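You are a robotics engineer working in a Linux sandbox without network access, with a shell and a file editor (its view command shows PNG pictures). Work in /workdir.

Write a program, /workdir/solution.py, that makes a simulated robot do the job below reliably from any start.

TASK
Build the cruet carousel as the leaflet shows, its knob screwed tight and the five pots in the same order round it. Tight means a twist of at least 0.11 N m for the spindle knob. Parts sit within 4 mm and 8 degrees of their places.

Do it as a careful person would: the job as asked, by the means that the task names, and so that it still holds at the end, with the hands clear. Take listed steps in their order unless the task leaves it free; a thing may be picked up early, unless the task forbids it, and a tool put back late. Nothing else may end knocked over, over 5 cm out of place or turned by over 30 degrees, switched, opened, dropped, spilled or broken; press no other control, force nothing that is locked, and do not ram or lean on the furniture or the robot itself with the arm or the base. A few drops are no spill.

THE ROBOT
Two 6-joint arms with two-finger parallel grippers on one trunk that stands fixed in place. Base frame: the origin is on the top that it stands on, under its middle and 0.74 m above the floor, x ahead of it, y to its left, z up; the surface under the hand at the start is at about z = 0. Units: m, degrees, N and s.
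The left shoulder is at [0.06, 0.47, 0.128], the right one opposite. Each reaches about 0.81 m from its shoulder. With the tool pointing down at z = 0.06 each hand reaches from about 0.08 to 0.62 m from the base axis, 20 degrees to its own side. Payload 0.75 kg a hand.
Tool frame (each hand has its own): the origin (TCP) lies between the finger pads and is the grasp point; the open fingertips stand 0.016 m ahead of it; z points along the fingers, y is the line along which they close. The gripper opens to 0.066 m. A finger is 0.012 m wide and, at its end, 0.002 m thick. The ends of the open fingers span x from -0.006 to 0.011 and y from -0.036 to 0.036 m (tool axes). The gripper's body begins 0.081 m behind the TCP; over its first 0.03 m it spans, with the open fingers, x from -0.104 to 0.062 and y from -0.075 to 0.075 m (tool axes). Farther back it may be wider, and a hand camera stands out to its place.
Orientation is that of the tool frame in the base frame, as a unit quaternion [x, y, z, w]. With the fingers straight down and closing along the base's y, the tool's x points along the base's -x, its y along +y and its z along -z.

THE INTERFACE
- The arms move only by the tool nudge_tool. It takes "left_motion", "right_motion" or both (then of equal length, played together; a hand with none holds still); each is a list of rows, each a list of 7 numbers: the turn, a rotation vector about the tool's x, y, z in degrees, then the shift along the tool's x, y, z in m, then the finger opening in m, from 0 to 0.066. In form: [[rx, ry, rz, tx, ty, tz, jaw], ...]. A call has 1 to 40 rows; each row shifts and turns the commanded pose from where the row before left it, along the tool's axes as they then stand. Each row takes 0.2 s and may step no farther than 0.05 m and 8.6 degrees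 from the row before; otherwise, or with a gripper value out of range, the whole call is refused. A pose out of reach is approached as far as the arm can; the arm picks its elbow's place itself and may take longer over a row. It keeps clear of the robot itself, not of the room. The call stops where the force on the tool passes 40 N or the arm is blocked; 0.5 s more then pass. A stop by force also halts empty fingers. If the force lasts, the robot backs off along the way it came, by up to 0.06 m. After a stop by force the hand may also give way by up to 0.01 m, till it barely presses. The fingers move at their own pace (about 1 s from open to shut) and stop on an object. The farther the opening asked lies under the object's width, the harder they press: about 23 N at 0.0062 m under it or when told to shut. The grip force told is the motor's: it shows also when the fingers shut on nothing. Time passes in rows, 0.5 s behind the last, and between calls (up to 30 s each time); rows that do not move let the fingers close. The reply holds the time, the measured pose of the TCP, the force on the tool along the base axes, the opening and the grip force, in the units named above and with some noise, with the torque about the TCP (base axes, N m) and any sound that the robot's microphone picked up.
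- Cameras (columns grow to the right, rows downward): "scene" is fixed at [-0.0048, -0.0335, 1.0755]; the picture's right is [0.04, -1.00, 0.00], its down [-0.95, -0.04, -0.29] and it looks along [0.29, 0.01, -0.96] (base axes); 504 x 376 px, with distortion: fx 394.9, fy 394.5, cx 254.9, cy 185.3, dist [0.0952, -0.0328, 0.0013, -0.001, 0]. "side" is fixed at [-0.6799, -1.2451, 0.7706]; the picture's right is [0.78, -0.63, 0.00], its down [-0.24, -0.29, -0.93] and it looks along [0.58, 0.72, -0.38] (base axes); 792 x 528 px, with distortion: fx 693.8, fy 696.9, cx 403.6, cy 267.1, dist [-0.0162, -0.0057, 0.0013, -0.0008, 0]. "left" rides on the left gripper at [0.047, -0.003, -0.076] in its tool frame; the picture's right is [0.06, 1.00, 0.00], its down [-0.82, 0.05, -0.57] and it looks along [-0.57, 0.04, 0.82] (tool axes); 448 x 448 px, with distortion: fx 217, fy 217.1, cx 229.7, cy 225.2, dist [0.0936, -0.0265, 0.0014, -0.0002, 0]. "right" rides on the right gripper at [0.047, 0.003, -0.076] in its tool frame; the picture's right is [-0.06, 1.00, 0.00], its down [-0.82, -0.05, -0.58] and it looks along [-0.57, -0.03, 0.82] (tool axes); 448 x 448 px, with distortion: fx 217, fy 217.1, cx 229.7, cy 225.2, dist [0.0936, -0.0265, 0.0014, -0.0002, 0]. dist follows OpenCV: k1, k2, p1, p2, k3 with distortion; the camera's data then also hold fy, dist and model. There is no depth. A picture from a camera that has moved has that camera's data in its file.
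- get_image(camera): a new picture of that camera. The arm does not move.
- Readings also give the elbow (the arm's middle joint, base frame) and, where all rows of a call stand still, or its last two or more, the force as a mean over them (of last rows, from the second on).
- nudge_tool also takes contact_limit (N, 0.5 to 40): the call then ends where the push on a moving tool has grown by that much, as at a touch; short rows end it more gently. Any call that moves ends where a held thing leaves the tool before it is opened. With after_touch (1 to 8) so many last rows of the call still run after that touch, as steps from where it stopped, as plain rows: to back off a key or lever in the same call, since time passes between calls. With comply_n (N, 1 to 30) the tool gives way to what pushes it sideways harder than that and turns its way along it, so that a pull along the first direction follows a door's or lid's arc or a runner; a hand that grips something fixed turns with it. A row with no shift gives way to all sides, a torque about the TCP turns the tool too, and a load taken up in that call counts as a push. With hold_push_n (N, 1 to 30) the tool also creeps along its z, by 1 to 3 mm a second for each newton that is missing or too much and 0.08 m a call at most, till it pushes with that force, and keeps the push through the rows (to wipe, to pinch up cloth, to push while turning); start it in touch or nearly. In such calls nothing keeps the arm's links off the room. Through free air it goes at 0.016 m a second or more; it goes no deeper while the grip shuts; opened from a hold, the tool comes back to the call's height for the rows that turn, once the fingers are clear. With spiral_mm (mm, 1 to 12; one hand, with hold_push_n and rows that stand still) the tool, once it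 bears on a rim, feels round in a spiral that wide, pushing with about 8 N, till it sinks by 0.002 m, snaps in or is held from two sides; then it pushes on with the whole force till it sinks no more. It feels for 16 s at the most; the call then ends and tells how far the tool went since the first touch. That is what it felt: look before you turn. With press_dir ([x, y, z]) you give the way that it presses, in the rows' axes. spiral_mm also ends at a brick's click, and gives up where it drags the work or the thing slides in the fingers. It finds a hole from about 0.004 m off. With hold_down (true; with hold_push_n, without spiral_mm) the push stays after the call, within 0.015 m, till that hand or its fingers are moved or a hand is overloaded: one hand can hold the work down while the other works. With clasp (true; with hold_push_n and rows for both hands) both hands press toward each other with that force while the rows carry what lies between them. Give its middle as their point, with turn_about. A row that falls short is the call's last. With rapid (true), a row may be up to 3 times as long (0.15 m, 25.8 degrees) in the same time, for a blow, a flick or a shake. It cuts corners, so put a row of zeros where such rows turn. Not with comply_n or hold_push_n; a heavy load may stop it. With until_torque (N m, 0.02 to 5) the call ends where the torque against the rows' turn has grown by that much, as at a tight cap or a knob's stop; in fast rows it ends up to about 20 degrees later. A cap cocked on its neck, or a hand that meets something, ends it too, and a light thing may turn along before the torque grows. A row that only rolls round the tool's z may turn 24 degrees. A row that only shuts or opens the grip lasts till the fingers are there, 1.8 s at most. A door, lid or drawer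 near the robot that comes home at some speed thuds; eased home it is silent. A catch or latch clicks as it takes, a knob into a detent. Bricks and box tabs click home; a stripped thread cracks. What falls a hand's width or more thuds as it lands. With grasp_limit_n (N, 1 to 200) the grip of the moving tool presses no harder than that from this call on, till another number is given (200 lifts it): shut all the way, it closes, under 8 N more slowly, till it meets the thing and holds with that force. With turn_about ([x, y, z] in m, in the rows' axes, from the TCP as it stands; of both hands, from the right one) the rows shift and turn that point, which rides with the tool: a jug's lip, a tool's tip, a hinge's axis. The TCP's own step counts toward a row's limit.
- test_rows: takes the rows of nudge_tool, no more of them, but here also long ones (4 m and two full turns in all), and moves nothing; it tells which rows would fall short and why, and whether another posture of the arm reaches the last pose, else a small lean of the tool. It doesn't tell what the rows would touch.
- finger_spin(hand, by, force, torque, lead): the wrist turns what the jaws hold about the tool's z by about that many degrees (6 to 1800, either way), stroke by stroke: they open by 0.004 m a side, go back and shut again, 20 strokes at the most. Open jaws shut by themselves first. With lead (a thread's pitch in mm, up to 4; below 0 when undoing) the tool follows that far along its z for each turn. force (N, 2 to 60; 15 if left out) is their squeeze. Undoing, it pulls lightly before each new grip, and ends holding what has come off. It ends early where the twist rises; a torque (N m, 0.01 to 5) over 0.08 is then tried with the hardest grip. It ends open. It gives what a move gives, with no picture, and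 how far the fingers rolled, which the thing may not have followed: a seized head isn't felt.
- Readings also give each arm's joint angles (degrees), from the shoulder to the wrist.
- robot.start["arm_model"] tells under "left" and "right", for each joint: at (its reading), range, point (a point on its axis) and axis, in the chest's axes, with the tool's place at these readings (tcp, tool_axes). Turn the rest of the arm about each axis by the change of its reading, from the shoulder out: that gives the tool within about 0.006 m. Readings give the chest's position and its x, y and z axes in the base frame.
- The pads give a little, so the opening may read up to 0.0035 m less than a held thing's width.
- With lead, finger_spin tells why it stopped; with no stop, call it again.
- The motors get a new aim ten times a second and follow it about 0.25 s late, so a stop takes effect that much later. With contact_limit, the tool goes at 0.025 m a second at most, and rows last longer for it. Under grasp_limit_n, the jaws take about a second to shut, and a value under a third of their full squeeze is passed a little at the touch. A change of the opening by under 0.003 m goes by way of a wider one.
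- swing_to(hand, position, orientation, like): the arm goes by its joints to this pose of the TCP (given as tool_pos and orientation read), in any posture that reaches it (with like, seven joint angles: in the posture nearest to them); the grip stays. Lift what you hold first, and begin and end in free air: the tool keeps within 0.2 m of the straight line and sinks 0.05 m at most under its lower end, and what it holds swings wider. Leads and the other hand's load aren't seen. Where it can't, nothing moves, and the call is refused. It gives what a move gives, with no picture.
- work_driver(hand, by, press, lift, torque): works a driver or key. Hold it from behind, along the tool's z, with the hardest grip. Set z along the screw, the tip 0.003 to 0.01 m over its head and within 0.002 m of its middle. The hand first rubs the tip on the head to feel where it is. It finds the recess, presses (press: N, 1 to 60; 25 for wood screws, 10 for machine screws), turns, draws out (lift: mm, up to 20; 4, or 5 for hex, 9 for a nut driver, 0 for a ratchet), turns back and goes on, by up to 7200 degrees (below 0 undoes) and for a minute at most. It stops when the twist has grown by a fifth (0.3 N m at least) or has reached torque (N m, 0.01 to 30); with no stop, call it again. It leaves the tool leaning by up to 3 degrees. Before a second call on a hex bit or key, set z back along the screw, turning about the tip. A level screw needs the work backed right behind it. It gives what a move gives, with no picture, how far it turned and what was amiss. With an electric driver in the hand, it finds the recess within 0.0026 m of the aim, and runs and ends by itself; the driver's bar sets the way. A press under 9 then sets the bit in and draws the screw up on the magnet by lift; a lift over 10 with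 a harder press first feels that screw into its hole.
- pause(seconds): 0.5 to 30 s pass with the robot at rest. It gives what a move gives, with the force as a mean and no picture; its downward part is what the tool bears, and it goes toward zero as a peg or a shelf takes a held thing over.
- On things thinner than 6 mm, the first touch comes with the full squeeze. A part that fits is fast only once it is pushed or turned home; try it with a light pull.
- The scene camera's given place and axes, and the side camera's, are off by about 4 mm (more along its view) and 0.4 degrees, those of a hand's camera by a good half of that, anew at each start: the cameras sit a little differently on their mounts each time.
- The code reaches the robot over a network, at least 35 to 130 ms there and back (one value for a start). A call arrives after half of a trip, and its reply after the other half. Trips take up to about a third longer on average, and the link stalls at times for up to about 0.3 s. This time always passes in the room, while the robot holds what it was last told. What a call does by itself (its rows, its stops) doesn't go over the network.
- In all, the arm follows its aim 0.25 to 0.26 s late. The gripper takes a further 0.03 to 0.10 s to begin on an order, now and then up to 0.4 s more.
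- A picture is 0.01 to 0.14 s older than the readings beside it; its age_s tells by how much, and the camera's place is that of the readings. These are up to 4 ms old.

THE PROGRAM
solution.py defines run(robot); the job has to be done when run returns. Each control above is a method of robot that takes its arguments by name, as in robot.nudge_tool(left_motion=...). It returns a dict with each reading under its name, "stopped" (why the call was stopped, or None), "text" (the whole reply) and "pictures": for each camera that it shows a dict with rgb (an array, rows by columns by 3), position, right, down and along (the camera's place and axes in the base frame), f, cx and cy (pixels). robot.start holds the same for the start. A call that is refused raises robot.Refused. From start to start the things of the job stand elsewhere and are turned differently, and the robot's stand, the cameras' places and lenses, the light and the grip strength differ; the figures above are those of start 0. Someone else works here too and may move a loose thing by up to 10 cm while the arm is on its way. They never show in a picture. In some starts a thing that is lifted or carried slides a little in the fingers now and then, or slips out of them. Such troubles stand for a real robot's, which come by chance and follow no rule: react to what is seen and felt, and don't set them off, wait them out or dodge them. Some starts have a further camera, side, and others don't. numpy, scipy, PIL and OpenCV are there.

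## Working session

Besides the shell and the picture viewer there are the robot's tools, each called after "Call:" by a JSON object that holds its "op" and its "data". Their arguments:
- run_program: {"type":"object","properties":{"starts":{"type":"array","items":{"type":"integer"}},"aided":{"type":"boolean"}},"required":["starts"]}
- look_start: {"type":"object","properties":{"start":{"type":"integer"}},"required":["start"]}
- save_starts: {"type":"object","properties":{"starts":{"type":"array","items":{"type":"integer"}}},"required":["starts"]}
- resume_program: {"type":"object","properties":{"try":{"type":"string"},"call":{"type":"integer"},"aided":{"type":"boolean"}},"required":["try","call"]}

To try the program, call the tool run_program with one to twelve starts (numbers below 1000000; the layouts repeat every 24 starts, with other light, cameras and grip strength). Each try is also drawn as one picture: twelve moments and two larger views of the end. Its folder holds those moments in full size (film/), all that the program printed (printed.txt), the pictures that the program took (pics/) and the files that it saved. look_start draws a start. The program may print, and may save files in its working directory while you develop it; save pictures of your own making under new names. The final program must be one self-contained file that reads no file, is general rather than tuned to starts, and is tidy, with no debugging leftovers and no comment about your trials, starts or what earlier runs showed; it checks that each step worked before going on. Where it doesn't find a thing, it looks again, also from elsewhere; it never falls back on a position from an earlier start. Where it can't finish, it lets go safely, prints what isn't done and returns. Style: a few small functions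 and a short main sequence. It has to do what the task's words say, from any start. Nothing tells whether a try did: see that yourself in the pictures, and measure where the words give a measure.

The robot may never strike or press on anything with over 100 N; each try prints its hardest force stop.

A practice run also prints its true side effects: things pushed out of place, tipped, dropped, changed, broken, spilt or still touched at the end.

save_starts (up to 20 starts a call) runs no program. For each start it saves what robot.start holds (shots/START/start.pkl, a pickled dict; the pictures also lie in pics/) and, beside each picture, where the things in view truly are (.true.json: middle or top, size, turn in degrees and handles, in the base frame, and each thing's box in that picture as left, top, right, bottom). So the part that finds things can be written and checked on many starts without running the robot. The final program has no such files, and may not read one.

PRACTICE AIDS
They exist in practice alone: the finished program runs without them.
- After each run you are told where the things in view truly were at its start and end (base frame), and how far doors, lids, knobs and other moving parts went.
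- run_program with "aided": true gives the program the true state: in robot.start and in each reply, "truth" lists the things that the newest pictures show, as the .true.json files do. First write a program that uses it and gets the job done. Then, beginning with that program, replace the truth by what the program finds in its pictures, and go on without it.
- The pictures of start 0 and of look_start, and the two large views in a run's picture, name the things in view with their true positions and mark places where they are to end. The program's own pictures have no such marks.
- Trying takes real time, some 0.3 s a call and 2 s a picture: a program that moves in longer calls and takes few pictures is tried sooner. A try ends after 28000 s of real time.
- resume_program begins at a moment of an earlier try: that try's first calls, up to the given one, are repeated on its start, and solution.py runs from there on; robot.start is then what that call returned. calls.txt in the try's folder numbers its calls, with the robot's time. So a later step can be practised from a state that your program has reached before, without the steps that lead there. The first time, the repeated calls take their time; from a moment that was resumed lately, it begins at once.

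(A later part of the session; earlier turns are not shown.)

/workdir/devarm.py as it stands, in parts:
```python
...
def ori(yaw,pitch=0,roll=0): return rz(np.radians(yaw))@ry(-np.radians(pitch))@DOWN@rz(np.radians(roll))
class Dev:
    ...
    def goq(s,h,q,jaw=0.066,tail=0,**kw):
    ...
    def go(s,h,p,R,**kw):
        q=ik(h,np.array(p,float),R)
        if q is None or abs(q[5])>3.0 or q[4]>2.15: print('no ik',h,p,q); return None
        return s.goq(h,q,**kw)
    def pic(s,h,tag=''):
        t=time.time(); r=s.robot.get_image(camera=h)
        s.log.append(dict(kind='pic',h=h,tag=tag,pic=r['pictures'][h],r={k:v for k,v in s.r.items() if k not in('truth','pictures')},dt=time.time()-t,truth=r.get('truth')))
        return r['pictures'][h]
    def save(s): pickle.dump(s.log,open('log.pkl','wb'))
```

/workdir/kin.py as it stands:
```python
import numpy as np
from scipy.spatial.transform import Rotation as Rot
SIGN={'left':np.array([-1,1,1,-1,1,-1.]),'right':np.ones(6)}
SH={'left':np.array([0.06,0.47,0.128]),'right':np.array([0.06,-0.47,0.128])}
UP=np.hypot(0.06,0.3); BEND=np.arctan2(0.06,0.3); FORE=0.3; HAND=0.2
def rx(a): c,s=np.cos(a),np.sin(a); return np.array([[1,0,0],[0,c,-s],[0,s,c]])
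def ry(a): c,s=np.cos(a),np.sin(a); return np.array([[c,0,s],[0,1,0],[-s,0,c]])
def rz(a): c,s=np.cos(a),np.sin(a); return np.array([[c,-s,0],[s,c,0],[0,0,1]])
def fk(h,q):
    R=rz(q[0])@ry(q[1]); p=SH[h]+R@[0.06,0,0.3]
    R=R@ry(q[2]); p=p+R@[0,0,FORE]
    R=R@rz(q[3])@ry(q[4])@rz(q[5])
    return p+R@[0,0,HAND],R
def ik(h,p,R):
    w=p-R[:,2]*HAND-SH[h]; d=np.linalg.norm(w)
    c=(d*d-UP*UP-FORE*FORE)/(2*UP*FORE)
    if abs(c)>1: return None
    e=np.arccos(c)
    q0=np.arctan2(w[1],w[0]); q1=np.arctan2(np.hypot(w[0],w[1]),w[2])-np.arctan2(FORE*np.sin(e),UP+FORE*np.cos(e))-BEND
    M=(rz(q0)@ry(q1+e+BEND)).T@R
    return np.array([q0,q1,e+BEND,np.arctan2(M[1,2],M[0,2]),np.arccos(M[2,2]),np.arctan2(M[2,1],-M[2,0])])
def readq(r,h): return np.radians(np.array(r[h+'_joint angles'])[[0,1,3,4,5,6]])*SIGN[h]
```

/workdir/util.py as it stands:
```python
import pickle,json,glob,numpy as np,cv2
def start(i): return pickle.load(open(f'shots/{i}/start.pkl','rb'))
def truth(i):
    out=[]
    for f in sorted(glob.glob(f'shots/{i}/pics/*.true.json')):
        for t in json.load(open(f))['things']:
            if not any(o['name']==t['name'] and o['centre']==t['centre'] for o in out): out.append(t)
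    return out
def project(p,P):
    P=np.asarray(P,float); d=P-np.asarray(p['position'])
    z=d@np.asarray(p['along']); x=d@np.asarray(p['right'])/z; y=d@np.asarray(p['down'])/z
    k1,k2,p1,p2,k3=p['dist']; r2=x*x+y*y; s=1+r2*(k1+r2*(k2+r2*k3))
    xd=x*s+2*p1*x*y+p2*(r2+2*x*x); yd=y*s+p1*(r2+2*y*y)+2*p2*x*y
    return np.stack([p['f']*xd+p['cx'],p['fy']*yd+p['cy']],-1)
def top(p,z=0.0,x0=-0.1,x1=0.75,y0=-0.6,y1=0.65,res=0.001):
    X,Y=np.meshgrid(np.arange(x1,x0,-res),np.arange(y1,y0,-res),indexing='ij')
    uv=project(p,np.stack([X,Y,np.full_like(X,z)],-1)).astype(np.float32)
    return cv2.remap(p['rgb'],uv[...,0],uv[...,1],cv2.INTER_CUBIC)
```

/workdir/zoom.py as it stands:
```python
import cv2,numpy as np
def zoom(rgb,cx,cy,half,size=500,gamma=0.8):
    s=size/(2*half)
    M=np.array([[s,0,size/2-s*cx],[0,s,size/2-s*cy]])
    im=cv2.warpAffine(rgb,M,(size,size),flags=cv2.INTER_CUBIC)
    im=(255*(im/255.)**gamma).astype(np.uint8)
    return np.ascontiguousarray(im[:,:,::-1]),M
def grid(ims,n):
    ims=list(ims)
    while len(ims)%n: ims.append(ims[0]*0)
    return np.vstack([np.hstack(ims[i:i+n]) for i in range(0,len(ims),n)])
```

View /workdir/v/b.png

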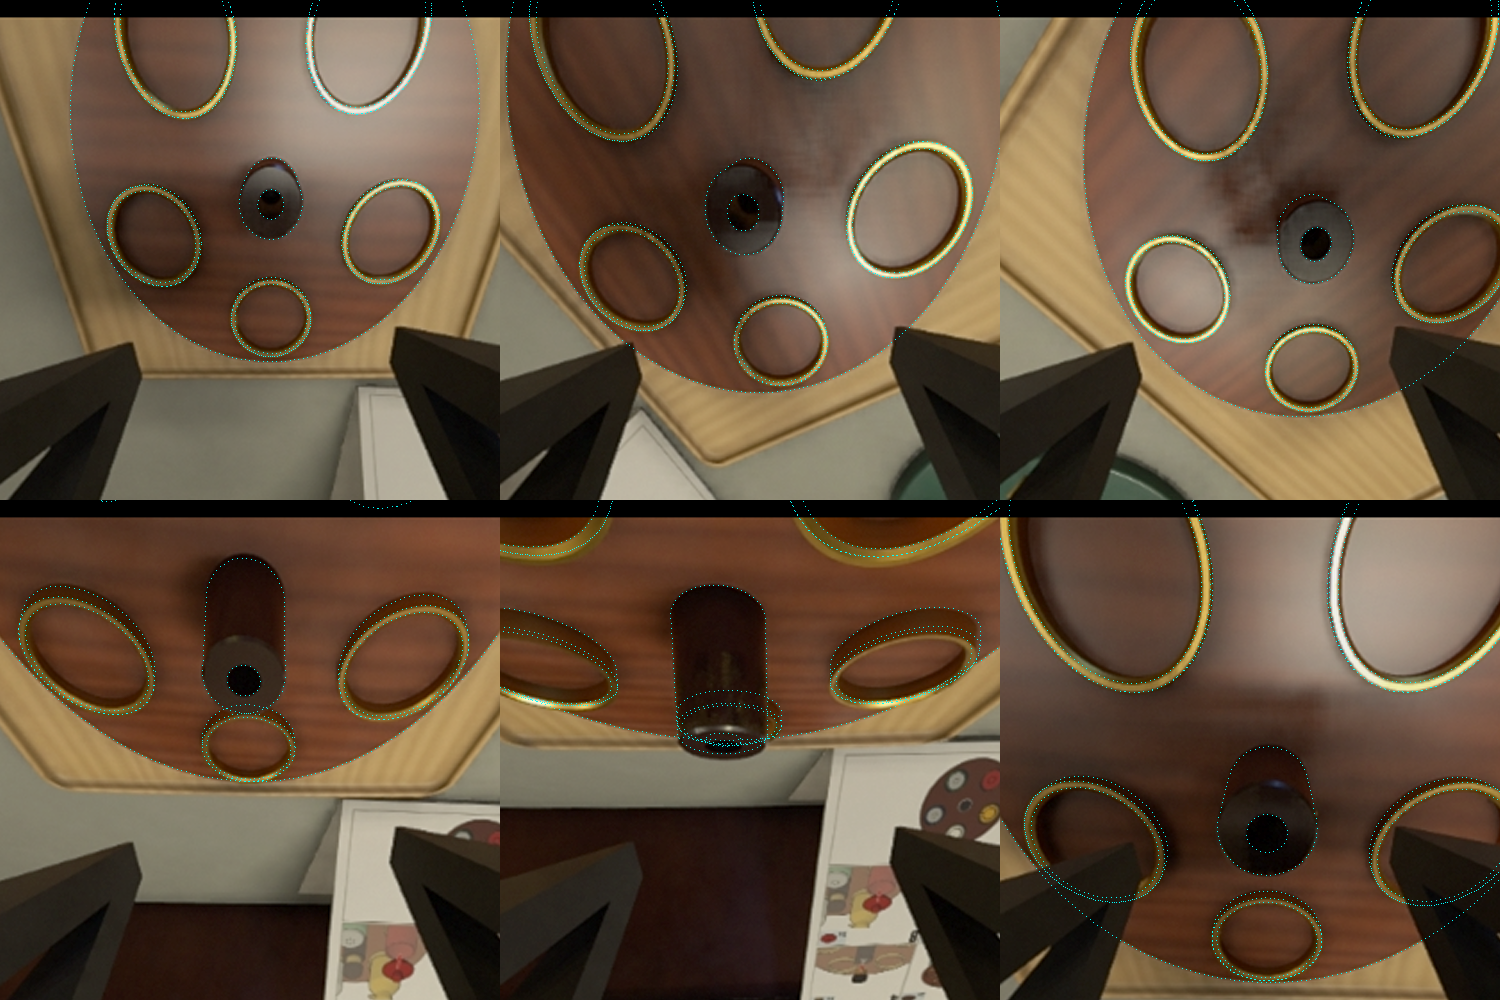

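```bash
cd /workdir; cat > fitkin.py <<'E'
import pickle
from vis0 import *
from scipy.optimize import least_squares
np.set_printoptions(precision=2,suppress=True,linewidth=200)
L=pickle.load(open('runs/005_start0/log.pkl','rb'))
P=[l for l in L if l['kind']=='pic' and l['h']!='scene']
X={**pickle.load(open('basefit.pkl','rb'))[0],**pickle.load(open('platfit.pkl','rb'))[0]}
for h in ('left','right'):
    idx=[i for i in X if P[i]['h']==h and i not in (11,20)]
    def res(x):
        out=[]
        for i in idx:
            l=P[i]; p=np.array(l['r'][h+'_tool_pos']); Q=Rot.from_quat(l['r'][h+'_orientation']).as_matrix(); q=ik(h,p,Q)
            if abs(q[3]-readq(l['r'],h)[3])>1: q=readq(l['r'],h)
            p0,R0=fk(h,q); p1,R1=fk(h,q+x[:6]); p1=p1+R1@x[6:9]; R1=R1@Rot.from_rotvec(x[9:12]).as_matrix()
            out.append(np.r_[np.degrees(Rot.from_matrix(R1@R0.T).as_rotvec()-X[i][:3])/0.2,(p1-p0-X[i][3:]+[0,0,x[12]])*1000/0.5])
        return np.array(out)
    s=least_squares(lambda x:np.r_[res(x).ravel(),x[:6]/0.04,x[6:9]/0.002,x[9:12]/0.005,x[12]/0.002],np.zeros(13))
    print(h,np.degrees(s.x[:6]),s.x[6:9]*1000,np.degrees(s.x[9:12]),s.x[12]*1000)
    print(np.c_[idx,res(s.x)*([0.2]*3+[0.5]*3)])
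bad=False
for l in L:
    if l['kind']!='move': continue
    h=l['h']
    if l['r']['stopped']: bad=True
    if h=='left' and bad: continue
    q=ik(h,np.array(l['r'][h+'_tool_pos']),Rot.from_quat(l['r'][h+'_orientation']).as_matrix())
    print(h[0],np.degrees(l['q']).round(0),''.join('+' if d>0.03 else '-' if d<-0.03 else '.' for d in l['q']-l['q0']),np.degrees(q-l['q']),l['n'])
E
python3 fitkin.py
```

```text
left [-1.3   0.4  -0.09  3.25 -0.22 -1.46] [2.31 1.31 0.43] [-0.21 -0.04 -0.02] 0.345704077180035
[[ 0.    0.01  0.3  -0.1   1.04  0.4  -0.57]
 [ 1.    0.14 -0.06 -0.06  0.05  0.01 -0.01]
 [ 2.    0.11 -0.21  0.1  -0.36 -0.11  0.47]
 [ 3.   -0.2  -0.12  0.07 -0.4   0.5  -0.01]
 [ 4.    0.1   0.1   0.02 -0.16 -0.2  -0.12]
 [ 5.   -0.12  0.09 -0.14 -0.07  0.02  0.3 ]
 [ 6.   -0.25  0.26 -0.19  0.3  -0.58  0.43]
 [ 7.    0.02 -0.   -0.04  0.04 -0.03 -0.3 ]
 [ 8.    0.05 -0.08 -0.08 -0.03  0.43  0.69]
 [ 9.    0.05  0.03 -0.03 -0.32 -0.52 -0.1 ]
 [10.   -0.45  0.28 -0.12  0.1   0.6  -0.8 ]]
right [ 1.6  -0.12  1.44 -2.19 -2.52 -0.62] [ 1.65 -0.9  -1.9 ] [ 0.34 -0.51 -0.01] 7.543319185874666
[[22.   -0.17 -0.2  -0.21  0.46  0.04  2.68]
 [23.   -0.13  0.38 -0.15  0.85  0.1   2.98]
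 [24.   -0.66 -0.19 -0.12 -0.45 -0.12  2.84]
 [25.    0.58  0.36  0.1  -1.26 -2.51 -0.18]
 [16.   -0.5   0.15 -0.01  1.76  1.79 -2.33]
 [17.   -0.11  0.23  0.1   1.15  0.28 -1.81]
 [18.    0.11  0.4   0.07  0.5   0.43 -1.35]
 [19.    0.34  0.82  0.72  3.18  0.25 -2.54]
 [21.   -0.43  0.35  0.17 -0.48  0.99 -0.76]]
l [-48.   0.  85.   0.  94. -48.] -+-.-- [ 0.31 -0.39  0.88  0.2   0.26  0.32] 6
l [-63.  40.  34.   0. 106. -63.] -+-.+- [-0.14  0.03  0.89  0.43 -0.36 -0.03] 7
l [-63.  38.  45.   0.  98.  -3.] .-+.-+ [-0.13  2.53 -0.41  0.6   0.32 -0.16] 9
l [-63.  38.  45.   0.  98.  57.] .....+ [-0.13  2.58 -0.87  0.55  0.73 -0.47] 9
l [-67.  39.  47.   0.  95. 103.] -.+.-+ [ 0.13  1.4  -0.47  0.47  0.49 -0.15] 8
l [ -64.   27.   67.    0.   86. -124.] +-+.-- [-0.28  2.45 -0.5   0.73  0.42  0.02] 30
l [-67.  12.  95.   4.  48.  -9.] --++-+ [ 0.12  2.04 -0.4   0.56  0.55 -0.47] 17
l [-67.  -1. 117.  13.  20. -17.] .-++-- [-0.06  1.85 -0.49  0.89  0.64 -0.01] 4
l [-61.  29.  66.  -5.  77.  30.] ++--++ [-0.19  0.06  0.3   0.73  0.   -0.38] 8
l [-62.  26.  67.   0.  88.  31.] .-.+++ [ 0.16  2.19 -0.04  0.16 -0.56 -0.42] 2
l [-62.  29.  79.   0.  72.  31.] .++.-. [ 0.02 -0.11 -0.15  0.64  0.19 -0.42] 4
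l [-62.  26.  67.   0.  88.  31.] .--.+. [-0.15  2.38  0.74  0.75 -0.65 -0.53] 3
l [ -62.   26.   67.    0.   88. -149.] .....- [-0.09  2.02  0.11  0.57  0.16  0.27] 23
l [ -62.   29.   79.    0.   72. -149.] .++.-. [-0.05  0.04 -0.97  0.52  0.83 -0.12] 4
l [ -62.   26.   67.    0.   88. -149.] .--.+. [ 0.03  2.14  0.92  0.48 -0.44 -0.17] 3
l [-47.   1. 109. -46.  45.  73.] +-+--+ [-0.38  1.66 -0.39  1.12 -0.21 -0.83] 27
l [-47.  10. 118. -63.  35.  94.] .++--+ [-0.22 -0.23 -0.51  0.9  -0.31 -0.55] 4
l [-47.   1. 109. -46.  45.  73.] .--++- [ 0.04  1.56  1.19 -0.26 -0.93  0.73] 3
l [-83.   6. 103.  48.  57. -85.] -+-++- [ 0.03 -0.05  0.69 -0.2   0.05  0.08] 14
l [ -83.   15.  112.   60.   47. -103.] .+++-- [-0.12  0.32 -0.38  0.41  0.67 -0.78] 4
l [-83.   6. 103.  48.  57. -85.] .---++ [-0.1   2.1   0.88  0.85 -0.08 -0.77] 3
l [-82. -25. 127.   0.  77.  20.] .-+-++ [-0.45  1.3  -0.48  0.9  -0.27 -1.37] 14
l [-82. -16. 141.   0.  55.  20.] .++.-. [ 0.46 -0.63  0.22  0.67 -0.06 -0.16] 4
l [-82. -25. 127.   0.  77.  20.] .--.+. [-0.33  1.11  1.07  0.77 -0.78 -0.59] 3
r [24. -1. 97.  0. 84. 24.] ++-..+ [-0.1  -0.66  1.04 -0.16 -0.18  0.03] 5
r [ 30.  -1. 106.   0.  75. -30.] +.+.-- [-0.06 -0.5   0.   -0.35 -0.08  0.55] 9
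r [  30.   -1.  106.    0.   75. -110.] .....- [ 0.12 -0.4  -0.02 -0.45  0.05  0.59] 12
r [ 43. -24. 136. -33.  46.  62.] +-+--+ [-0.06  0.85 -0.35 -0.38  0.37 -0.19] 21
r [ 62. -16. 157. -90.  50. 133.] +++-++ [-0.57 -0.31 -0.45 -0.18  0.16 -0.19] 6
r [ 26.   1. 116.   0.  63.  26.] -+-++- [ 0.03 -0.51  0.8  -0.57 -0.56  0.18] 12
r [59. 22. 65.  0. 93. -1.] ++-.+- [ 0.03 -0.06  0.65 -0.5  -0.31  0.27] 9
r [ 59.  22.  71.   0.  87. -81.] ..+.-- [ 0.25  0.21 -0.3  -0.94  0.15  0.53] 12
r [59. 22. 71.  0. 87. 79.] .....+ [ 0.31  0.29  0.03 -0.99  0.04  0.17] 22
r [ 58.  -9. 120.   3.  28.  -4.] .-++-- [ 0.54  1.47 -0.22 -1.91  0.42  1.54] 13
r [  82.  -23.  147.  120.    8. -124.] +-++-- [-0.03  1.37 -0.05  3.6  -0.07 -4.73] 10
r [  82.   -6.  154.  166.   28. -171.] .++++- [-0.42 -0.07 -0.24  0.15 -0.58 -0.99] 4
r [  82.  -23.  147.  120.    8. -124.] .----+ [ 0.93  1.25  0.85  7.36 -1.28 -7.59] 3
r [ 79. -42. 145.   9.  43. -16.] ----++ [ 0.52  1.36  0.65 -0.97 -0.72  0.53] 10
r [ 79. -30. 158.  20.  19. -28.] .+++-- [ 0.41 -0.5  -0.44 -4.14  0.58  3.63] 4
r [ 79. -42. 145.   9.  43. -16.] .---++ [ 0.98  0.56  0.93 -2.19 -0.57  2.11] 3
r [  5. -22. 108.   0.  94.   5.] -+--++ [ 0.31 -1.1   0.91  0.06 -0.51 -0.37] 13
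r [  5. -22. 118.   0.  85. -25.] ..+.-- [ 0.34 -0.66 -0.29 -0.23  0.22  1.03] 4
r [  7. -24. 115.  -1.  85. -25.] +.-... [-0.02  0.49  0.58  0.11  0.04  0.26] 1
r [  7. -22. 116.  -1.  86. -24.] .+.... [ 0.21 -1.09 -0.14 -0.12 -0.11  0.13] 4
r [  8. -23. 118.   1.  87. -27.] .....- [-0.25  0.17 -0.31 -0.24 -0.03  0.17] 1
r [25.  7. 86.  0. 87. -5.] ++-..+ [ 0.06 -0.6   0.59 -0.34  0.08 -0.05] 6
r [25. 10. 83.  2. 86. -3.] .+-+.+ [ 0.42 -0.57  0.67 -0.56 -0.05  0.14] 1
r [22.  7. 83.  1. 85. -4.] --.... [ 0.49  1.4  -0.05 -0.02  0.51  0.64] 4
r [28.  5. 88. -3. 86. -5.] +.+-.. [ 0.34  1.38 -0.44 -0.29 -0.13  0.98] 2
r [ 68.  32.  48.   0. 100.  38.] ++-+++ [-13.75  -8.95  13.42  -1.83  -4.15 -12.77] 10
r [68. 35. 50. -1. 98. 40.] .+...+ [-13.63 -11.83  11.83  -0.74  -3.06 -14.9 ] 1
r [70. 32. 47.  3. 99. 36.] +--+.- [-13.08 -10.51  13.08   0.22  -1.96 -15.71] 5
r [ 70.  34.  49.   3. 102.  39.] .++.++ [-12.84 -12.33  12.56  -1.35  -2.79 -16.55] 2
r [  5. -22. 108.   0.  94.   5.] --+--- [-16.82  21.55 -24.32   3.17   3.41 -19.75] 16
```

```bash
cd /workdir; python3 -c "
import pickle,json
from util import *
L=pickle.load(open('runs/005_start0/log.pkl','rb'))
M=[l for l in L if l['kind']=='move']
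print(M[-5]['r']['text']); print(M[-5]['r'].keys())
import collections
c=collections.Counter()
for l in M:
    for ln in l['r']['text'].split('\n'):
        if not ln.startswith(('left_','right_','t:','chest')) and 'joints allow' not in ln: c[ln[:200]]+=1
print(list(c.items())[:12])
print([t for t in truth(22) if 'leaf' in t['name']])
# triangulate helper pictures
from zoom import grid
out=[]
for i in (0,7,12,20):
    im=top(start(i)['pictures']['scene'],0.0,x0=-0.3,x1=0.9,y0=-0.7,y1=0.85,res=0.002)[:,:,::-1].copy()
    im=(255*(im/255.)**0.7).astype(np.uint8)
    for y in np.arange(-0.6,0.81,0.1): u=int((0.85-y)/0.002); cv2.line(im,(u,0),(u,600),(255,255,0),1); cv2.putText(im,f'{y:.1f}',(u+2,12),0,0.4,(255,255,255))
    for x in np.arange(-0.2,0.81,0.1): v=int((0.9-x)/0.002); cv2.line(im,(0,v),(775,v),(255,255,0),1); cv2.putText(im,f'{x:.1f}',(2,v-2),0,0.4,(255,255,255))
    out.append(im)
cv2.imwrite('v/a.png',grid(out,2))
"
```

```text
t: 160.6
left_tool_pos: [0.4393, 0.147, 0.1528]
left_orientation: [0.257, 0.893, 0.367, -0.035]
left_ft_force: [-4.6, 6.8, 0.2]
left_torque: [-0.15, -0.03, -0.12]
left_grip_width: 0.0661
left_grasp_force: 0.1
left_joint angles: [52.3, 56.8, 0.0, 22.5, -39.0, 125.6, 3.9]
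left_elbow: [0.2337, 0.2456, 0.2459]
right_tool_pos: [0.3409, -0.0908, 0.2071]
right_orientation: [-0.249, 0.968, -0.014, 0.008]
right_ft_force: [-5.6, -16.9, -6.7]
right_torque: [0.61, 0.15, -0.37]
right_grip_width: 0.0659
right_grasp_force: 0.2
right_joint angles: [54.3, 23.5, 0.0, 61.3, -1.8, 95.5, 25.2]
right_elbow: [0.1607, -0.3285, 0.3793]
right hand out of reach, approached as far as the arm can: row 7 (row 7: the arm would meet the other arm; short by 0.01 m and 0.0 degrees)
right joints allow a turn about the tool's z of: [150.0, 0.0]
the left forearm leant on something, up to 4 N
chest position: [0.0, -0.0002, 0.1278]
chest axes: [[1.0, 0.0, 0.0], [0.0, 1.0, 0.0], [0.0, 0.0, 1.0]]
hardest press of base, trunk or arm so far: 53 N
stops so far: 4
dict_keys(['stopped', 'text', 't', 'left_tool_pos', 'left_orientation', 'left_ft_force', 'left_torque', 'left_grip_width', 'left_grasp_force', 'left_joint angles', 'left_elbow', 'right_tool_pos', 'right_orientation', 'right_ft_force', 'right_torque', 'right_grip_width', 'right_grasp_force', 'right_joint angles', 'right_elbow', 'right hand out of reach, approached as far as the arm can', "right joints allow a turn about the tool's z of", 'the left forearm leant on something, up to 4 N', 'chest position', 'chest axes', 'hardest press of base, trunk or arm so far', 'stops so far', 'pictures'])
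[('the left upper arm leant on something, up to 40 N', 1), ('hardest press of base, trunk or arm so far: 36 N', 6), ('stops so far: 1', 1), ('stopped in row 3 (left hand): the arm was blocked (upper arm on something outside); the commanded pose is now the measured one', 1), ('the left upper arm leant on something, up to 38 N', 1), ('stops so far: 2', 5), ('stopped in row 4 (left hand): the arm was blocked (upper arm on something outside); the commanded pose is now the measured one', 1), ('the left upper arm leant on something, up to 53 N', 1), ('hardest press of base, trunk or arm so far: 53 N', 59), ('stops so far: 3', 1), ('stopped in row 6 (left hand): the arm was blocked (upper arm on something outside); the commanded pose is now the measured one', 2), ('the left upper arm leant on something, up to 51 N', 1)]
[{'name': 'cruet carousel leaflet', 'centre': [0.603, -0.015, 0.133], 'size': [0.42, 0.193, 0.265], 'yaw': -94.0, 'tilt': 0, 'foot_top_z': [0.0, 0.265], 'box': [-4, 216, 184, 412]}]
```

View /workdir/v/a.png

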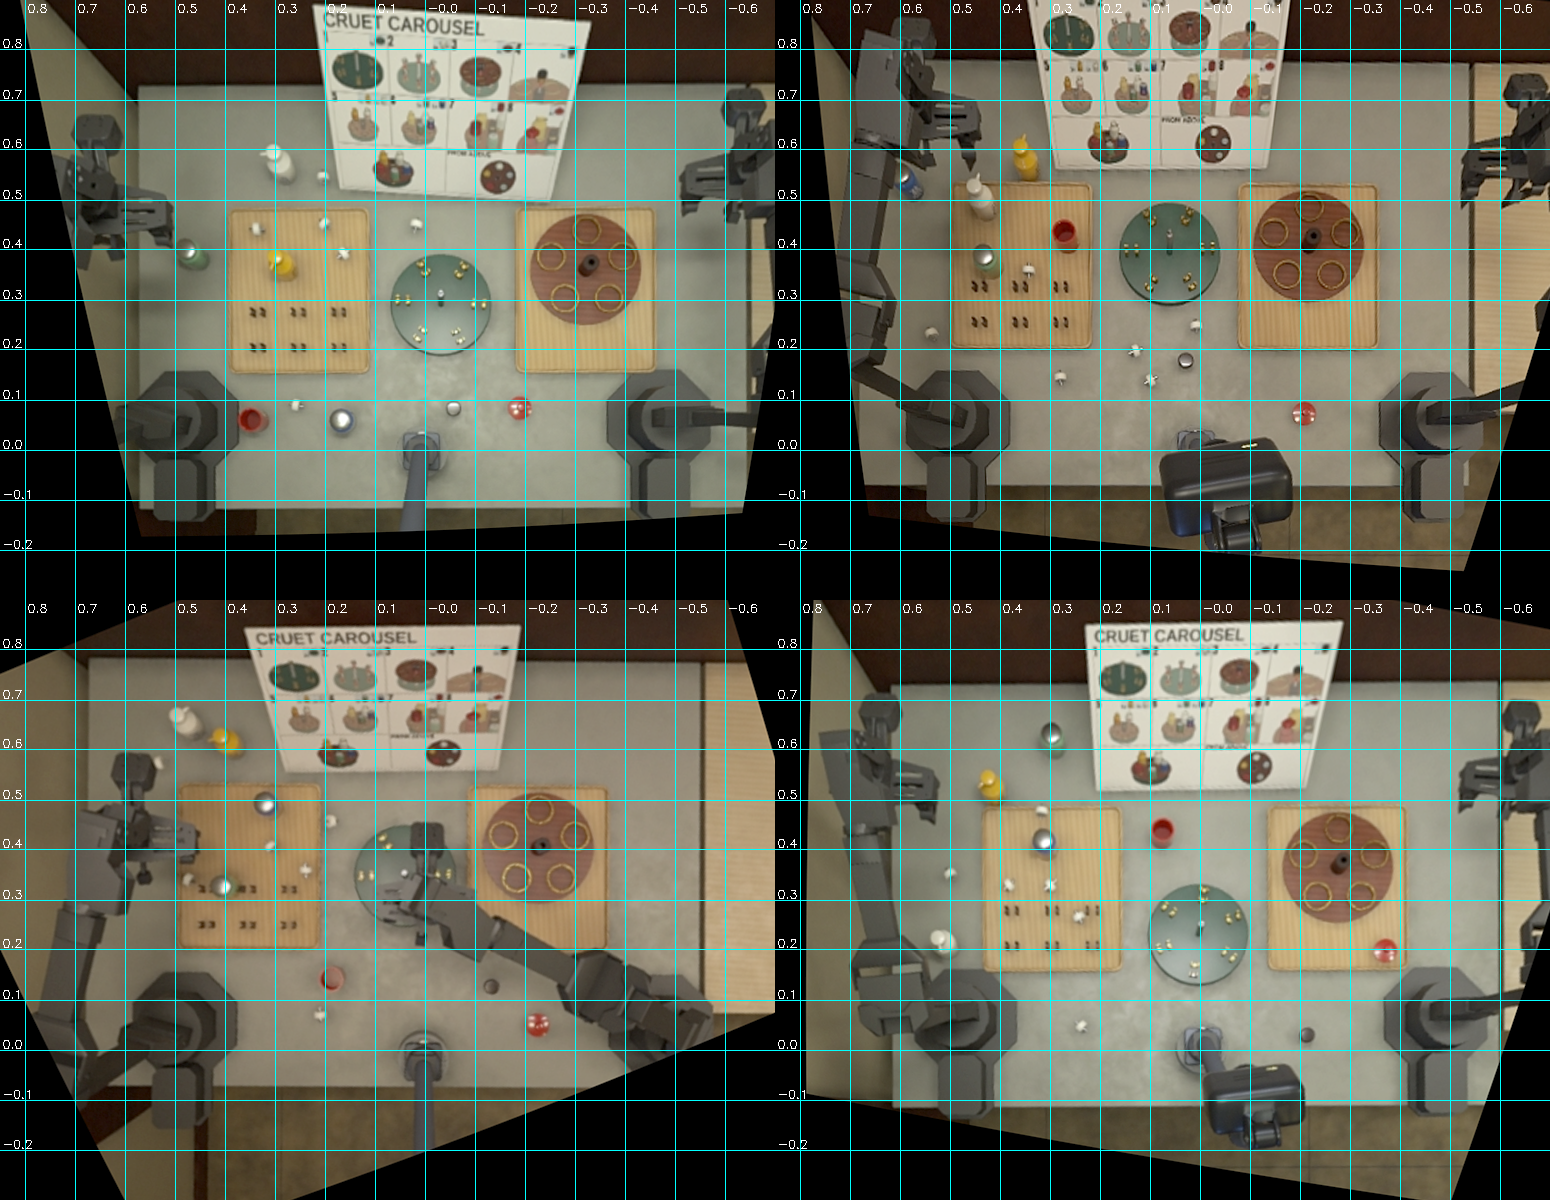

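```bash
cd /workdir; cat > t2.py <<'E'
def run(robot):
    d=Dev(robot); rng=np.random.default_rng(0)
    L='left';Rr='right'
    d.go(L,[0.3,0.2,0.25],ori(0))
    d.go(L,[0.3,0.14,0.22],ori(0))
    d.go(Rr,[0.3,-0.2,0.3],ori(60,45))
    d.go(Rr,[0.3,-0.08,0.3],ori(90,85),tail=1); d.pic(Rr,'xz')
    d.go(L,[0.3,0.14,0.22],ori(-90),tail=1); d.pic(Rr,'yz')
    d.go(Rr,[0.3,0.0,0.27],ori(90,85),tail=1); d.pic(Rr,'yz near')
    d.go(L,[0.3,0.14,0.22],ori(-90),jaw=0.03,tail=5); d.pic(Rr,'yz near 30')
    d.go(L,[0.3,0.14,0.22],ori(0),jaw=0.03,tail=1); d.pic(Rr,'xz near')
    d.go(Rr,[0.3,-0.2,0.3],ori(60,45))
    d.go(Rr,[0.3,-0.45,0.25],ori(0))
    d.go(L,[0.52,0.02,0.2],ori(-30,35))
    for jaw in (0.066,0.046,0.032,0.024,0.012,0.0):
        d.go(L,[0.52,0.02,0.2],ori(-30,35),jaw=jaw,tail=6); d.pic(L,'jaw')
    d.go(L,[0.4,0.2,0.25],ori(-30,10))
    for p,y,t in [([0.36,0.2,0.11],90,55),([0.36,0.25,0.16],90,25),([0.38,0.36,0.13],90,45),([0.39,0.38,0.11],90,45),([0.49,0.274,0.13],0,55),([0.15,0.155,0.1],-175,45),([0.14,0.26,0.09],140,45)]:
        d.go(L,[p[0],p[1],0.2],ori(y,t))
        if d.go(L,p,ori(y,t),tail=1): d.pic(L,'pot')
        d.go(L,[p[0],p[1],0.2],ori(y,t))
    d.go(L,[0.3,0.2,0.25],ori(0))
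    d.go(L,[0.17,0.06,0.15],ori(-60))
    q=ik(L,np.array([0.17,0.06,0.07]),ori(-60))
    d.goq(L,q)
    for a in [0.5]*5+[-0.5]*7+[0.25]*10:
        q=q+np.radians(a)*np.ones(6); d.goq(L,q)
    r=robot.pause(seconds=5); print(r['text'])
    d.go(L,[0.17,0.06,0.04],ori(-60))
    r=d.go(L,[0.17,0.06,-0.005],ori(-60),contact_limit=3); print(r['text'])
    r=robot.nudge_tool(left_motion=[[0]*6+[0.066]]*3); print(r['text'])
    r=robot.nudge_tool(left_motion=[[0,0,0,0,0,-0.03,0.066]]*2); print(r['text'])
    r=robot.nudge_tool(left_motion=[[0,0,0,0,0,0.01,0.066]]*2); print(r['text'])
    print(robot.test_rows(left_motion=[[0,0,0,0,0,-0.01,0.066]]*2))
    print(robot.test_rows(left_motion=[[0,0,0,0.1,-0.15,0,0.066]]))
    r=robot.swing_to(hand='left',position=[0.3,0.3,0.2],orientation=[0,1,0,0]); print(r['text'])
    d.save()
E
cat kin.py devarm.py t2.py > solution.py
```

```text
(no output)
```

Call:
{"op": "run_program", "data": {"starts": [0]}}

```text
start 0: the program ran to its end; ended at 117 s after 89 calls; force stops 0; side effects: none; picture: runs/006_start0/film.png
truly, at the start (base frame, m): cruet stand base middle [0.29, -0.037, 0.051], turned -93.0 degrees; roller middle [0.093, 0.25, 0.012], turned -102.0 degrees; roller middle [0.448, 0.191, 0.017], turned 45.0 degrees; roller middle [0.44, 0.326, 0.017], turned -90.0 degrees; roller middle [0.391, 0.155, 0.017], turned -55.0 degrees; roller middle [0.544, 0.195, 0.012], turned 6.0 degrees; roller middle [0.45, 0.011, 0.012], turned 167.0 degrees; cruet platter middle [0.361, -0.325, 0.028], turned -90.0 degrees; soy cruet middle [0.556, 0.274, 0.043], turned 97.0 degrees; vinegar cruet middle [0.36, 0.269, 0.048], turned 161.0 degrees; salt shaker middle [0.06, 0.155, 0.032], turned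 -53.0 degrees; pepper shaker middle [0.386, 0.448, 0.032], turned -172.0 degrees; chilli pot middle [0.062, 0.33, 0.023], turned -141.0 degrees; chilli pot lid middle [0.086, -0.194, 0.014], turned 171.0 degrees; spindle knob middle [0.084, -0.061, 0.014], turned -60.0 degrees; platter tray middle [0.321, -0.325, 0.006], turned -90.0 degrees
truly, at the end (base frame, m): cruet stand base middle [0.29, -0.037, 0.051], turned -93.0 degrees; roller middle [0.093, 0.25, 0.012], turned -102.0 degrees; roller middle [0.448, 0.191, 0.017], turned 45.0 degrees; roller middle [0.44, 0.326, 0.017], turned -90.0 degrees; roller middle [0.391, 0.155, 0.017], turned -55.0 degrees; roller middle [0.544, 0.195, 0.012], turned 6.0 degrees; roller middle [0.45, 0.011, 0.012], turned 167.0 degrees; cruet platter middle [0.361, -0.325, 0.028], turned -90.0 degrees; soy cruet middle [0.556, 0.274, 0.043], turned 97.0 degrees; vinegar cruet middle [0.36, 0.269, 0.048], turned 161.0 degrees; salt shaker middle [0.06, 0.155, 0.032], turned -53.0 degrees; pepper shaker middle [0.386, 0.448, 0.032], turned -172.0 degrees; chilli pot middle [0.062, 0.33, 0.023], turned -141.0 degrees; chilli pot lid middle [0.086, -0.194, 0.014], turned 171.0 degrees; spindle knob middle [0.084, -0.061, 0.014], turned -60.0 degrees; roller tray middle [0.321, 0.245, 0.013], turned -90.0 degrees
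gles: [75.0, 19.3, 0.0, 95.2, -0.7, 67.8, 15.5]
left_elbow: [0.0999, 0.3196, 0.3917]
right_tool_pos: [0.299, -0.4509, 0.251]
right_orientation: [0.0, 1.0, 0.0, 0.002]
right_ft_force: [-0.3, -0.9, 0.0]
right_torque: [-0.02, 0.02, -0.02]
right_grip_width: 0.0659
right_grasp_force: 0.0
right_joint angles: [4.5, -22.6, 0.0, 108.2, 0.0, 94.1, 4.5]
right_elbow: [-0.0021, -0.4754, 0.4289]
left joints allow a turn about the tool's z of: [190.0, -160.0]
chest position: [0.0, -0.0002, 0.1278]
chest axes: [[1.0, 0.0, 0.0], [0.0, 1.0, 0.0], [0.0, 0.0, 1.0]]
t: 114.8
left_tool_pos: [0.1724, 0.0591, 0.0649]
left_orientation: [0.499, 0.867, 0.005, 0.002]
left_ft_force: [2.0, -4.5, 3.9]
left_torque: [0.3, 0.05, -0.03]
left_grip_width: 0.0653
left_grasp_force: 0.1
left_joint angles: [75.0, 19.3, 0.0, 95.8, -0.6, 65.3, 15.4]
left_elbow: [0.0999, 0.3196, 0.3917]
right_tool_pos: [0.299, -0.4509, 0.251]
right_orientation: [0.0, 1.0, 0.0, 0.002]
right_ft_force: [-1.1, 0.3, -0.3]
right_torque: [-0.01, -0.03, -0.01]
right_grip_width: 0.0659
right_grasp_force: 0.0
right_joint angles: [4.5, -22.6, 0.0, 108.2, 0.0, 94.1, 4.5]
right_elbow: [-0.0021, -0.4754, 0.4289]
left joints allow a turn about the tool's z of: [190.0, -160.0]
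chest position: [0.0, -0.0002, 0.1278]
chest axes: [[1.0, 0.0, 0.0], [0.0, 1.0, 0.0], [0.0, 0.0, 1.0]]
{'stopped': None, 'text': 'every row is in reach', 'every row is in reach': '', 'pictures': {}}
{'stopped': None, 'text': "left hand would fall short: row 1 (row 1: the arm would meet the robot's body; short by 0.07 m and 0.0 degrees; another posture of the arm reaches the last pose)", 'left hand would fall short': "row 1 (row 1: the arm would meet the robot's body; short by 0.07 m and 0.0 degrees; another posture of the arm reaches the last pose)", 'pictures': {}}
t: 116.5
left_tool_pos: [0.3025, 0.2971, 0.1922]
left_orientation: [0.005, 1.0, 0.008, -0.007]
left_ft_force: [8.5, -6.0, 2.6]
left_torque: [-0.14, -0.3, -0.03]
left_grip_width: 0.0653
left_grasp_force: 0.1
left_joint angles: [35.7, -10.3, 0.0, 108.3, -0.3, 83.2, 35.0]
left_elbow: [0.0626, 0.4687, 0.4351]
right_tool_pos: [0.299, -0.4509, 0.251]
right_orientation: [0.0, 1.0, 0.0, 0.002]
right_ft_force: [0.6, 0.4, 0.4]
right_torque: [-0.03, 0.0, 0.01]
right_grip_width: 0.0659
right_grasp_force: 0.0
right_joint angles: [4.5, -22.6, 0.0, 108.2, 0.0, 94.1, 4.5]
right_elbow: [-0.0021, -0.4754, 0.4289]
chest position: [0.0, -0.0002, 0.1278]
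chest axes: [[1.0, 0.0, 0.0], [0.0, 1.0, 0.0], [0.0, 0.0, 1.0]]
```

```bash
cd /workdir; grep -v '^right\|^chest\|elbow\|torque\|grasp\|allow\|orient\|width' runs/006_start0/printed.txt | head -32; python3 -c "
import pickle,cv2,numpy as np
from kin import *
from zoom import *
np.set_printoptions(precision=2,suppress=True,linewidth=200)
L=pickle.load(open('runs/006_start0/log.pkl','rb'))
M=[l for l in L if l['kind']=='move']
for l in M[-25:]:
    print(np.degrees(l['q']),np.degrees(readq(l['r'],'left')-l['q']),(np.array(l['r']['left_tool_pos'])-fk('left',l['q'])[0])*1000)
for l in M:
    for ln in l['r']['text'].split('\n'):
        if not ln.startswith(('left_','right_','t:','chest')) and 'joints allow' not in ln: print(ln)
P=[l for l in L if l['kind']=='pic']
print([l['r']['left_grip_width'] for l in P])
ims=[cv2.putText((255*(l['pic']['rgb'][:,:,::-1]/255.)**0.6).astype(np.uint8).copy(),str(i),(5,20),0,0.7,(255,255,255),2) for i,l in enumerate(P)]
cv2.imwrite('v/a.png',grid([i for k,i in enumerate(ims) if k not in (3,6,8,9)][:12],4)); cv2.imwrite('v/b.png',grid([i[:260] for i in ims[-2:]],2))
"
```

```text
no ik left [0.36, 0.2, 0.2] [-0.96578809  0.64328653  0.98532077  0.65104343  2.26462367 -2.31064007]
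no ik left [0.36, 0.2, 0.2] [-0.96578809  0.64328653  0.98532077  0.65104343  2.26462367 -2.31064007]
t: 108.9
left_tool_pos: [0.1818, 0.0783, 0.0529]
left_ft_force: [-0.7, 2.9, 1.3]
left_mean force: [-0.81, 2.12, 1.73]
left_joint angles: [73.6, 20.1, 0.0, 97.1, -1.9, 67.3, 14.0]
STOP stopped in row 2 (left hand): the force on the tool changed by as much as was asked; the commanded pose now lies on the row's line, as far along as the tool got
t: 111.7
left_tool_pos: [0.1727, 0.0596, 0.0202]
left_ft_force: [0.5, 0.1, -0.5]
left_joint angles: [75.0, 23.1, 0.0, 99.3, -0.8, 57.7, 15.4]
stopped in row 2 (left hand): the force on the tool changed by as much as was asked; the commanded pose now lies on the row's line, as far along as the tool got
t: 112.8
left_tool_pos: [0.1719, 0.061, 0.02]
left_ft_force: [0.5, -3.3, 1.0]
left_mean force: [0.17, -0.71, -0.06]
left_joint angles: [75.0, 23.1, 0.0, 99.3, -0.7, 58.1, 15.5]
t: 113.8
left_tool_pos: [0.1711, 0.0647, 0.0674]
left_ft_force: [-0.4, 0.5, -6.5]
left_joint angles: [75.0, 19.3, 0.0, 95.2, -0.7, 67.8, 15.5]
t: 114.8
left_tool_pos: [0.1724, 0.0591, 0.0649]
left_ft_force: [2.0, -4.5, 3.9]
left_joint angles: [75.0, 19.3, 0.0, 95.8, -0.6, 65.3, 15.4]
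{'stopped': None, 'text': 'every row is in reach', 'every row is in reach': '', 'pictures': {}}
{'stopped': None, 'text': "left hand would fall short: row 1 (row 1: the arm would meet the robot's body; short by 0.07 m and 0.0 degrees; another posture of the arm reaches the last pose)", 'left hand would fall short': "row 1 (row 1: the arm would meet the robot's body; short by 0.07 m and 0.0 degrees; another posture of the arm reaches the last pose)", 'pictures': {}}
t: 116.5
left_tool_pos: [0.3025, 0.2971, 0.1922]
left_ft_force: [8.5, -6.0, 2.6]
left_joint angles: [35.7, -10.3, 0.0, 108.3, -0.3, 83.2, 35.0]
[-74.98  18.33  96.07   0.    65.6  -14.98] [ 0.28  0.47 -1.27  0.4   0.9  -0.22] [ 4.1 -2.   3. ]
[-74.48  18.83  96.57   0.5   66.1  -14.48] [-0.12  0.07 -0.57  0.6   0.1  -0.42] [ 1.46 -2.44  2.3 ]
[-73.98  19.33  97.07   1.    66.6  -13.98] [-0.02  0.07 -0.47  0.4  -0.1  -0.52] [ 1.73 -2.29  1.94]
[-73.48  19.83  97.57   1.5   67.1  -13.48] [-0.02 -0.13 -0.27  0.3  -0.1  -0.32] [ 1.12 -2.06  2.31]
[-72.98  20.33  98.07   2.    67.6  -12.98] [-0.12 -0.13 -0.37  0.5  -0.2  -0.72] [ 1.03 -2.73  2.8 ]
[-72.48  20.83  98.57   2.5   68.1  -12.48] [-0.22  0.07 -0.47  0.5  -0.1  -0.42] [ 0.55 -2.7   2.13]
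[-72.98  20.33  98.07   2.    67.6  -12.98] [0.28 0.57 0.03 0.6  0.4  0.08] [ 2.83  3.57 -3.4 ]
[-73.48  19.83  97.57   1.5   67.1  -13.48] [ 0.08  1.07  0.23  0.9   0.4  -0.02] [ 2.02  5.54 -7.99]
[-73.98  19.33  97.07   1.    66.6  -13.98] [ 0.08  1.57  0.53  0.9   0.4  -0.22] [  1.63   7.51 -12.76]
[-74.48  18.83  96.57   0.5   66.1  -14.48] [0.08 1.97 0.23 1.   0.8  0.08] [  1.96   7.86 -15.2 ]
[-74.98  18.33  96.07   0.    65.6  -14.98] [ 0.08  2.27  0.23  0.9   0.6  -0.22] [  1.2   6.8 -16.9]
[-75.48  17.83  95.57  -0.5   65.1  -15.48] [0.08 2.37 0.03 0.8  0.9  0.08] [  1.75   6.81 -17.77]
[-75.98  17.33  95.07  -1.    64.6  -15.98] [ 0.28  2.37  0.23  0.8   0.6  -0.12] [  2.52   6.8  -18.61]
[-75.73  17.58  95.32  -0.75  64.85 -15.73] [ 0.03  2.02 -0.12  0.55  0.25 -0.37] [  0.82   2.87 -14.72]
[-75.48  17.83  95.57  -0.5   65.1  -15.48] [-0.12  1.77 -0.37  0.3   0.2  -0.52] [ -0.15   0.91 -11.27]
[-75.23  18.08  95.82  -0.25  65.35 -15.23] [-0.37  1.52 -0.42  0.75  0.15 -0.67] [-0.09 -0.18 -8.67]
[-74.98  18.33  96.07   0.    65.6  -14.98] [-0.32  1.27 -0.27  0.7  -0.1  -0.82] [-0.2 -0.2 -7.5]
[-74.73  18.58  96.32   0.25  65.85 -14.73] [-0.37  1.02 -0.42  0.75 -0.05 -0.47] [ 0.02 -1.45 -4.68]
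[-74.48  18.83  96.57   0.5   66.1  -14.48] [-0.22  0.77 -0.47  0.5   0.1  -0.32] [ 0.16 -1.04 -3.1 ]
[-74.23  19.08  96.82   0.75  66.35 -14.23] [-0.27  0.52 -0.42  0.55 -0.15 -0.47] [ 0.13 -2.15 -1.36]
[-73.98  19.33  97.07   1.    66.6  -13.98] [-0.22  0.27 -0.47  0.3  -0.   -0.52] [ 0.33 -1.99  0.64]
[-73.73  19.58  97.32   1.25  66.85 -13.73] [-0.27  0.02 -0.32  0.65 -0.15 -0.47] [ 0.56 -2.36  1.8 ]
[-73.48  19.83  97.57   1.5   67.1  -13.48] [-0.12  0.07 -0.57  0.4  -0.   -0.52] [ 0.92 -2.46  2.21]
[-74.98  20.87  98.45   0.    60.67 -14.98] [ 0.18 -0.07 -0.45  0.8   0.93 -0.32] [3.3 1.5 3.1]
[-74.98  25.45 100.97   0.    53.58 -14.98] [-0.02 -2.35 -1.67  0.8   4.12 -0.42] [ 2.7 -0.4 25.2]
stopped in row 2 (left hand): the force on the tool changed by as much as was asked; the commanded pose now lies on the row's line, as far along as the tool got
[0.0661, 0.0661, 0.0661, 0.03, 0.03, 0.0659, 0.0459, 0.032, 0.0239, 0.012, 0.0003, 0.0653, 0.0653, 0.0653, 0.0653, 0.0653, 0.0653, 0.0653]
```

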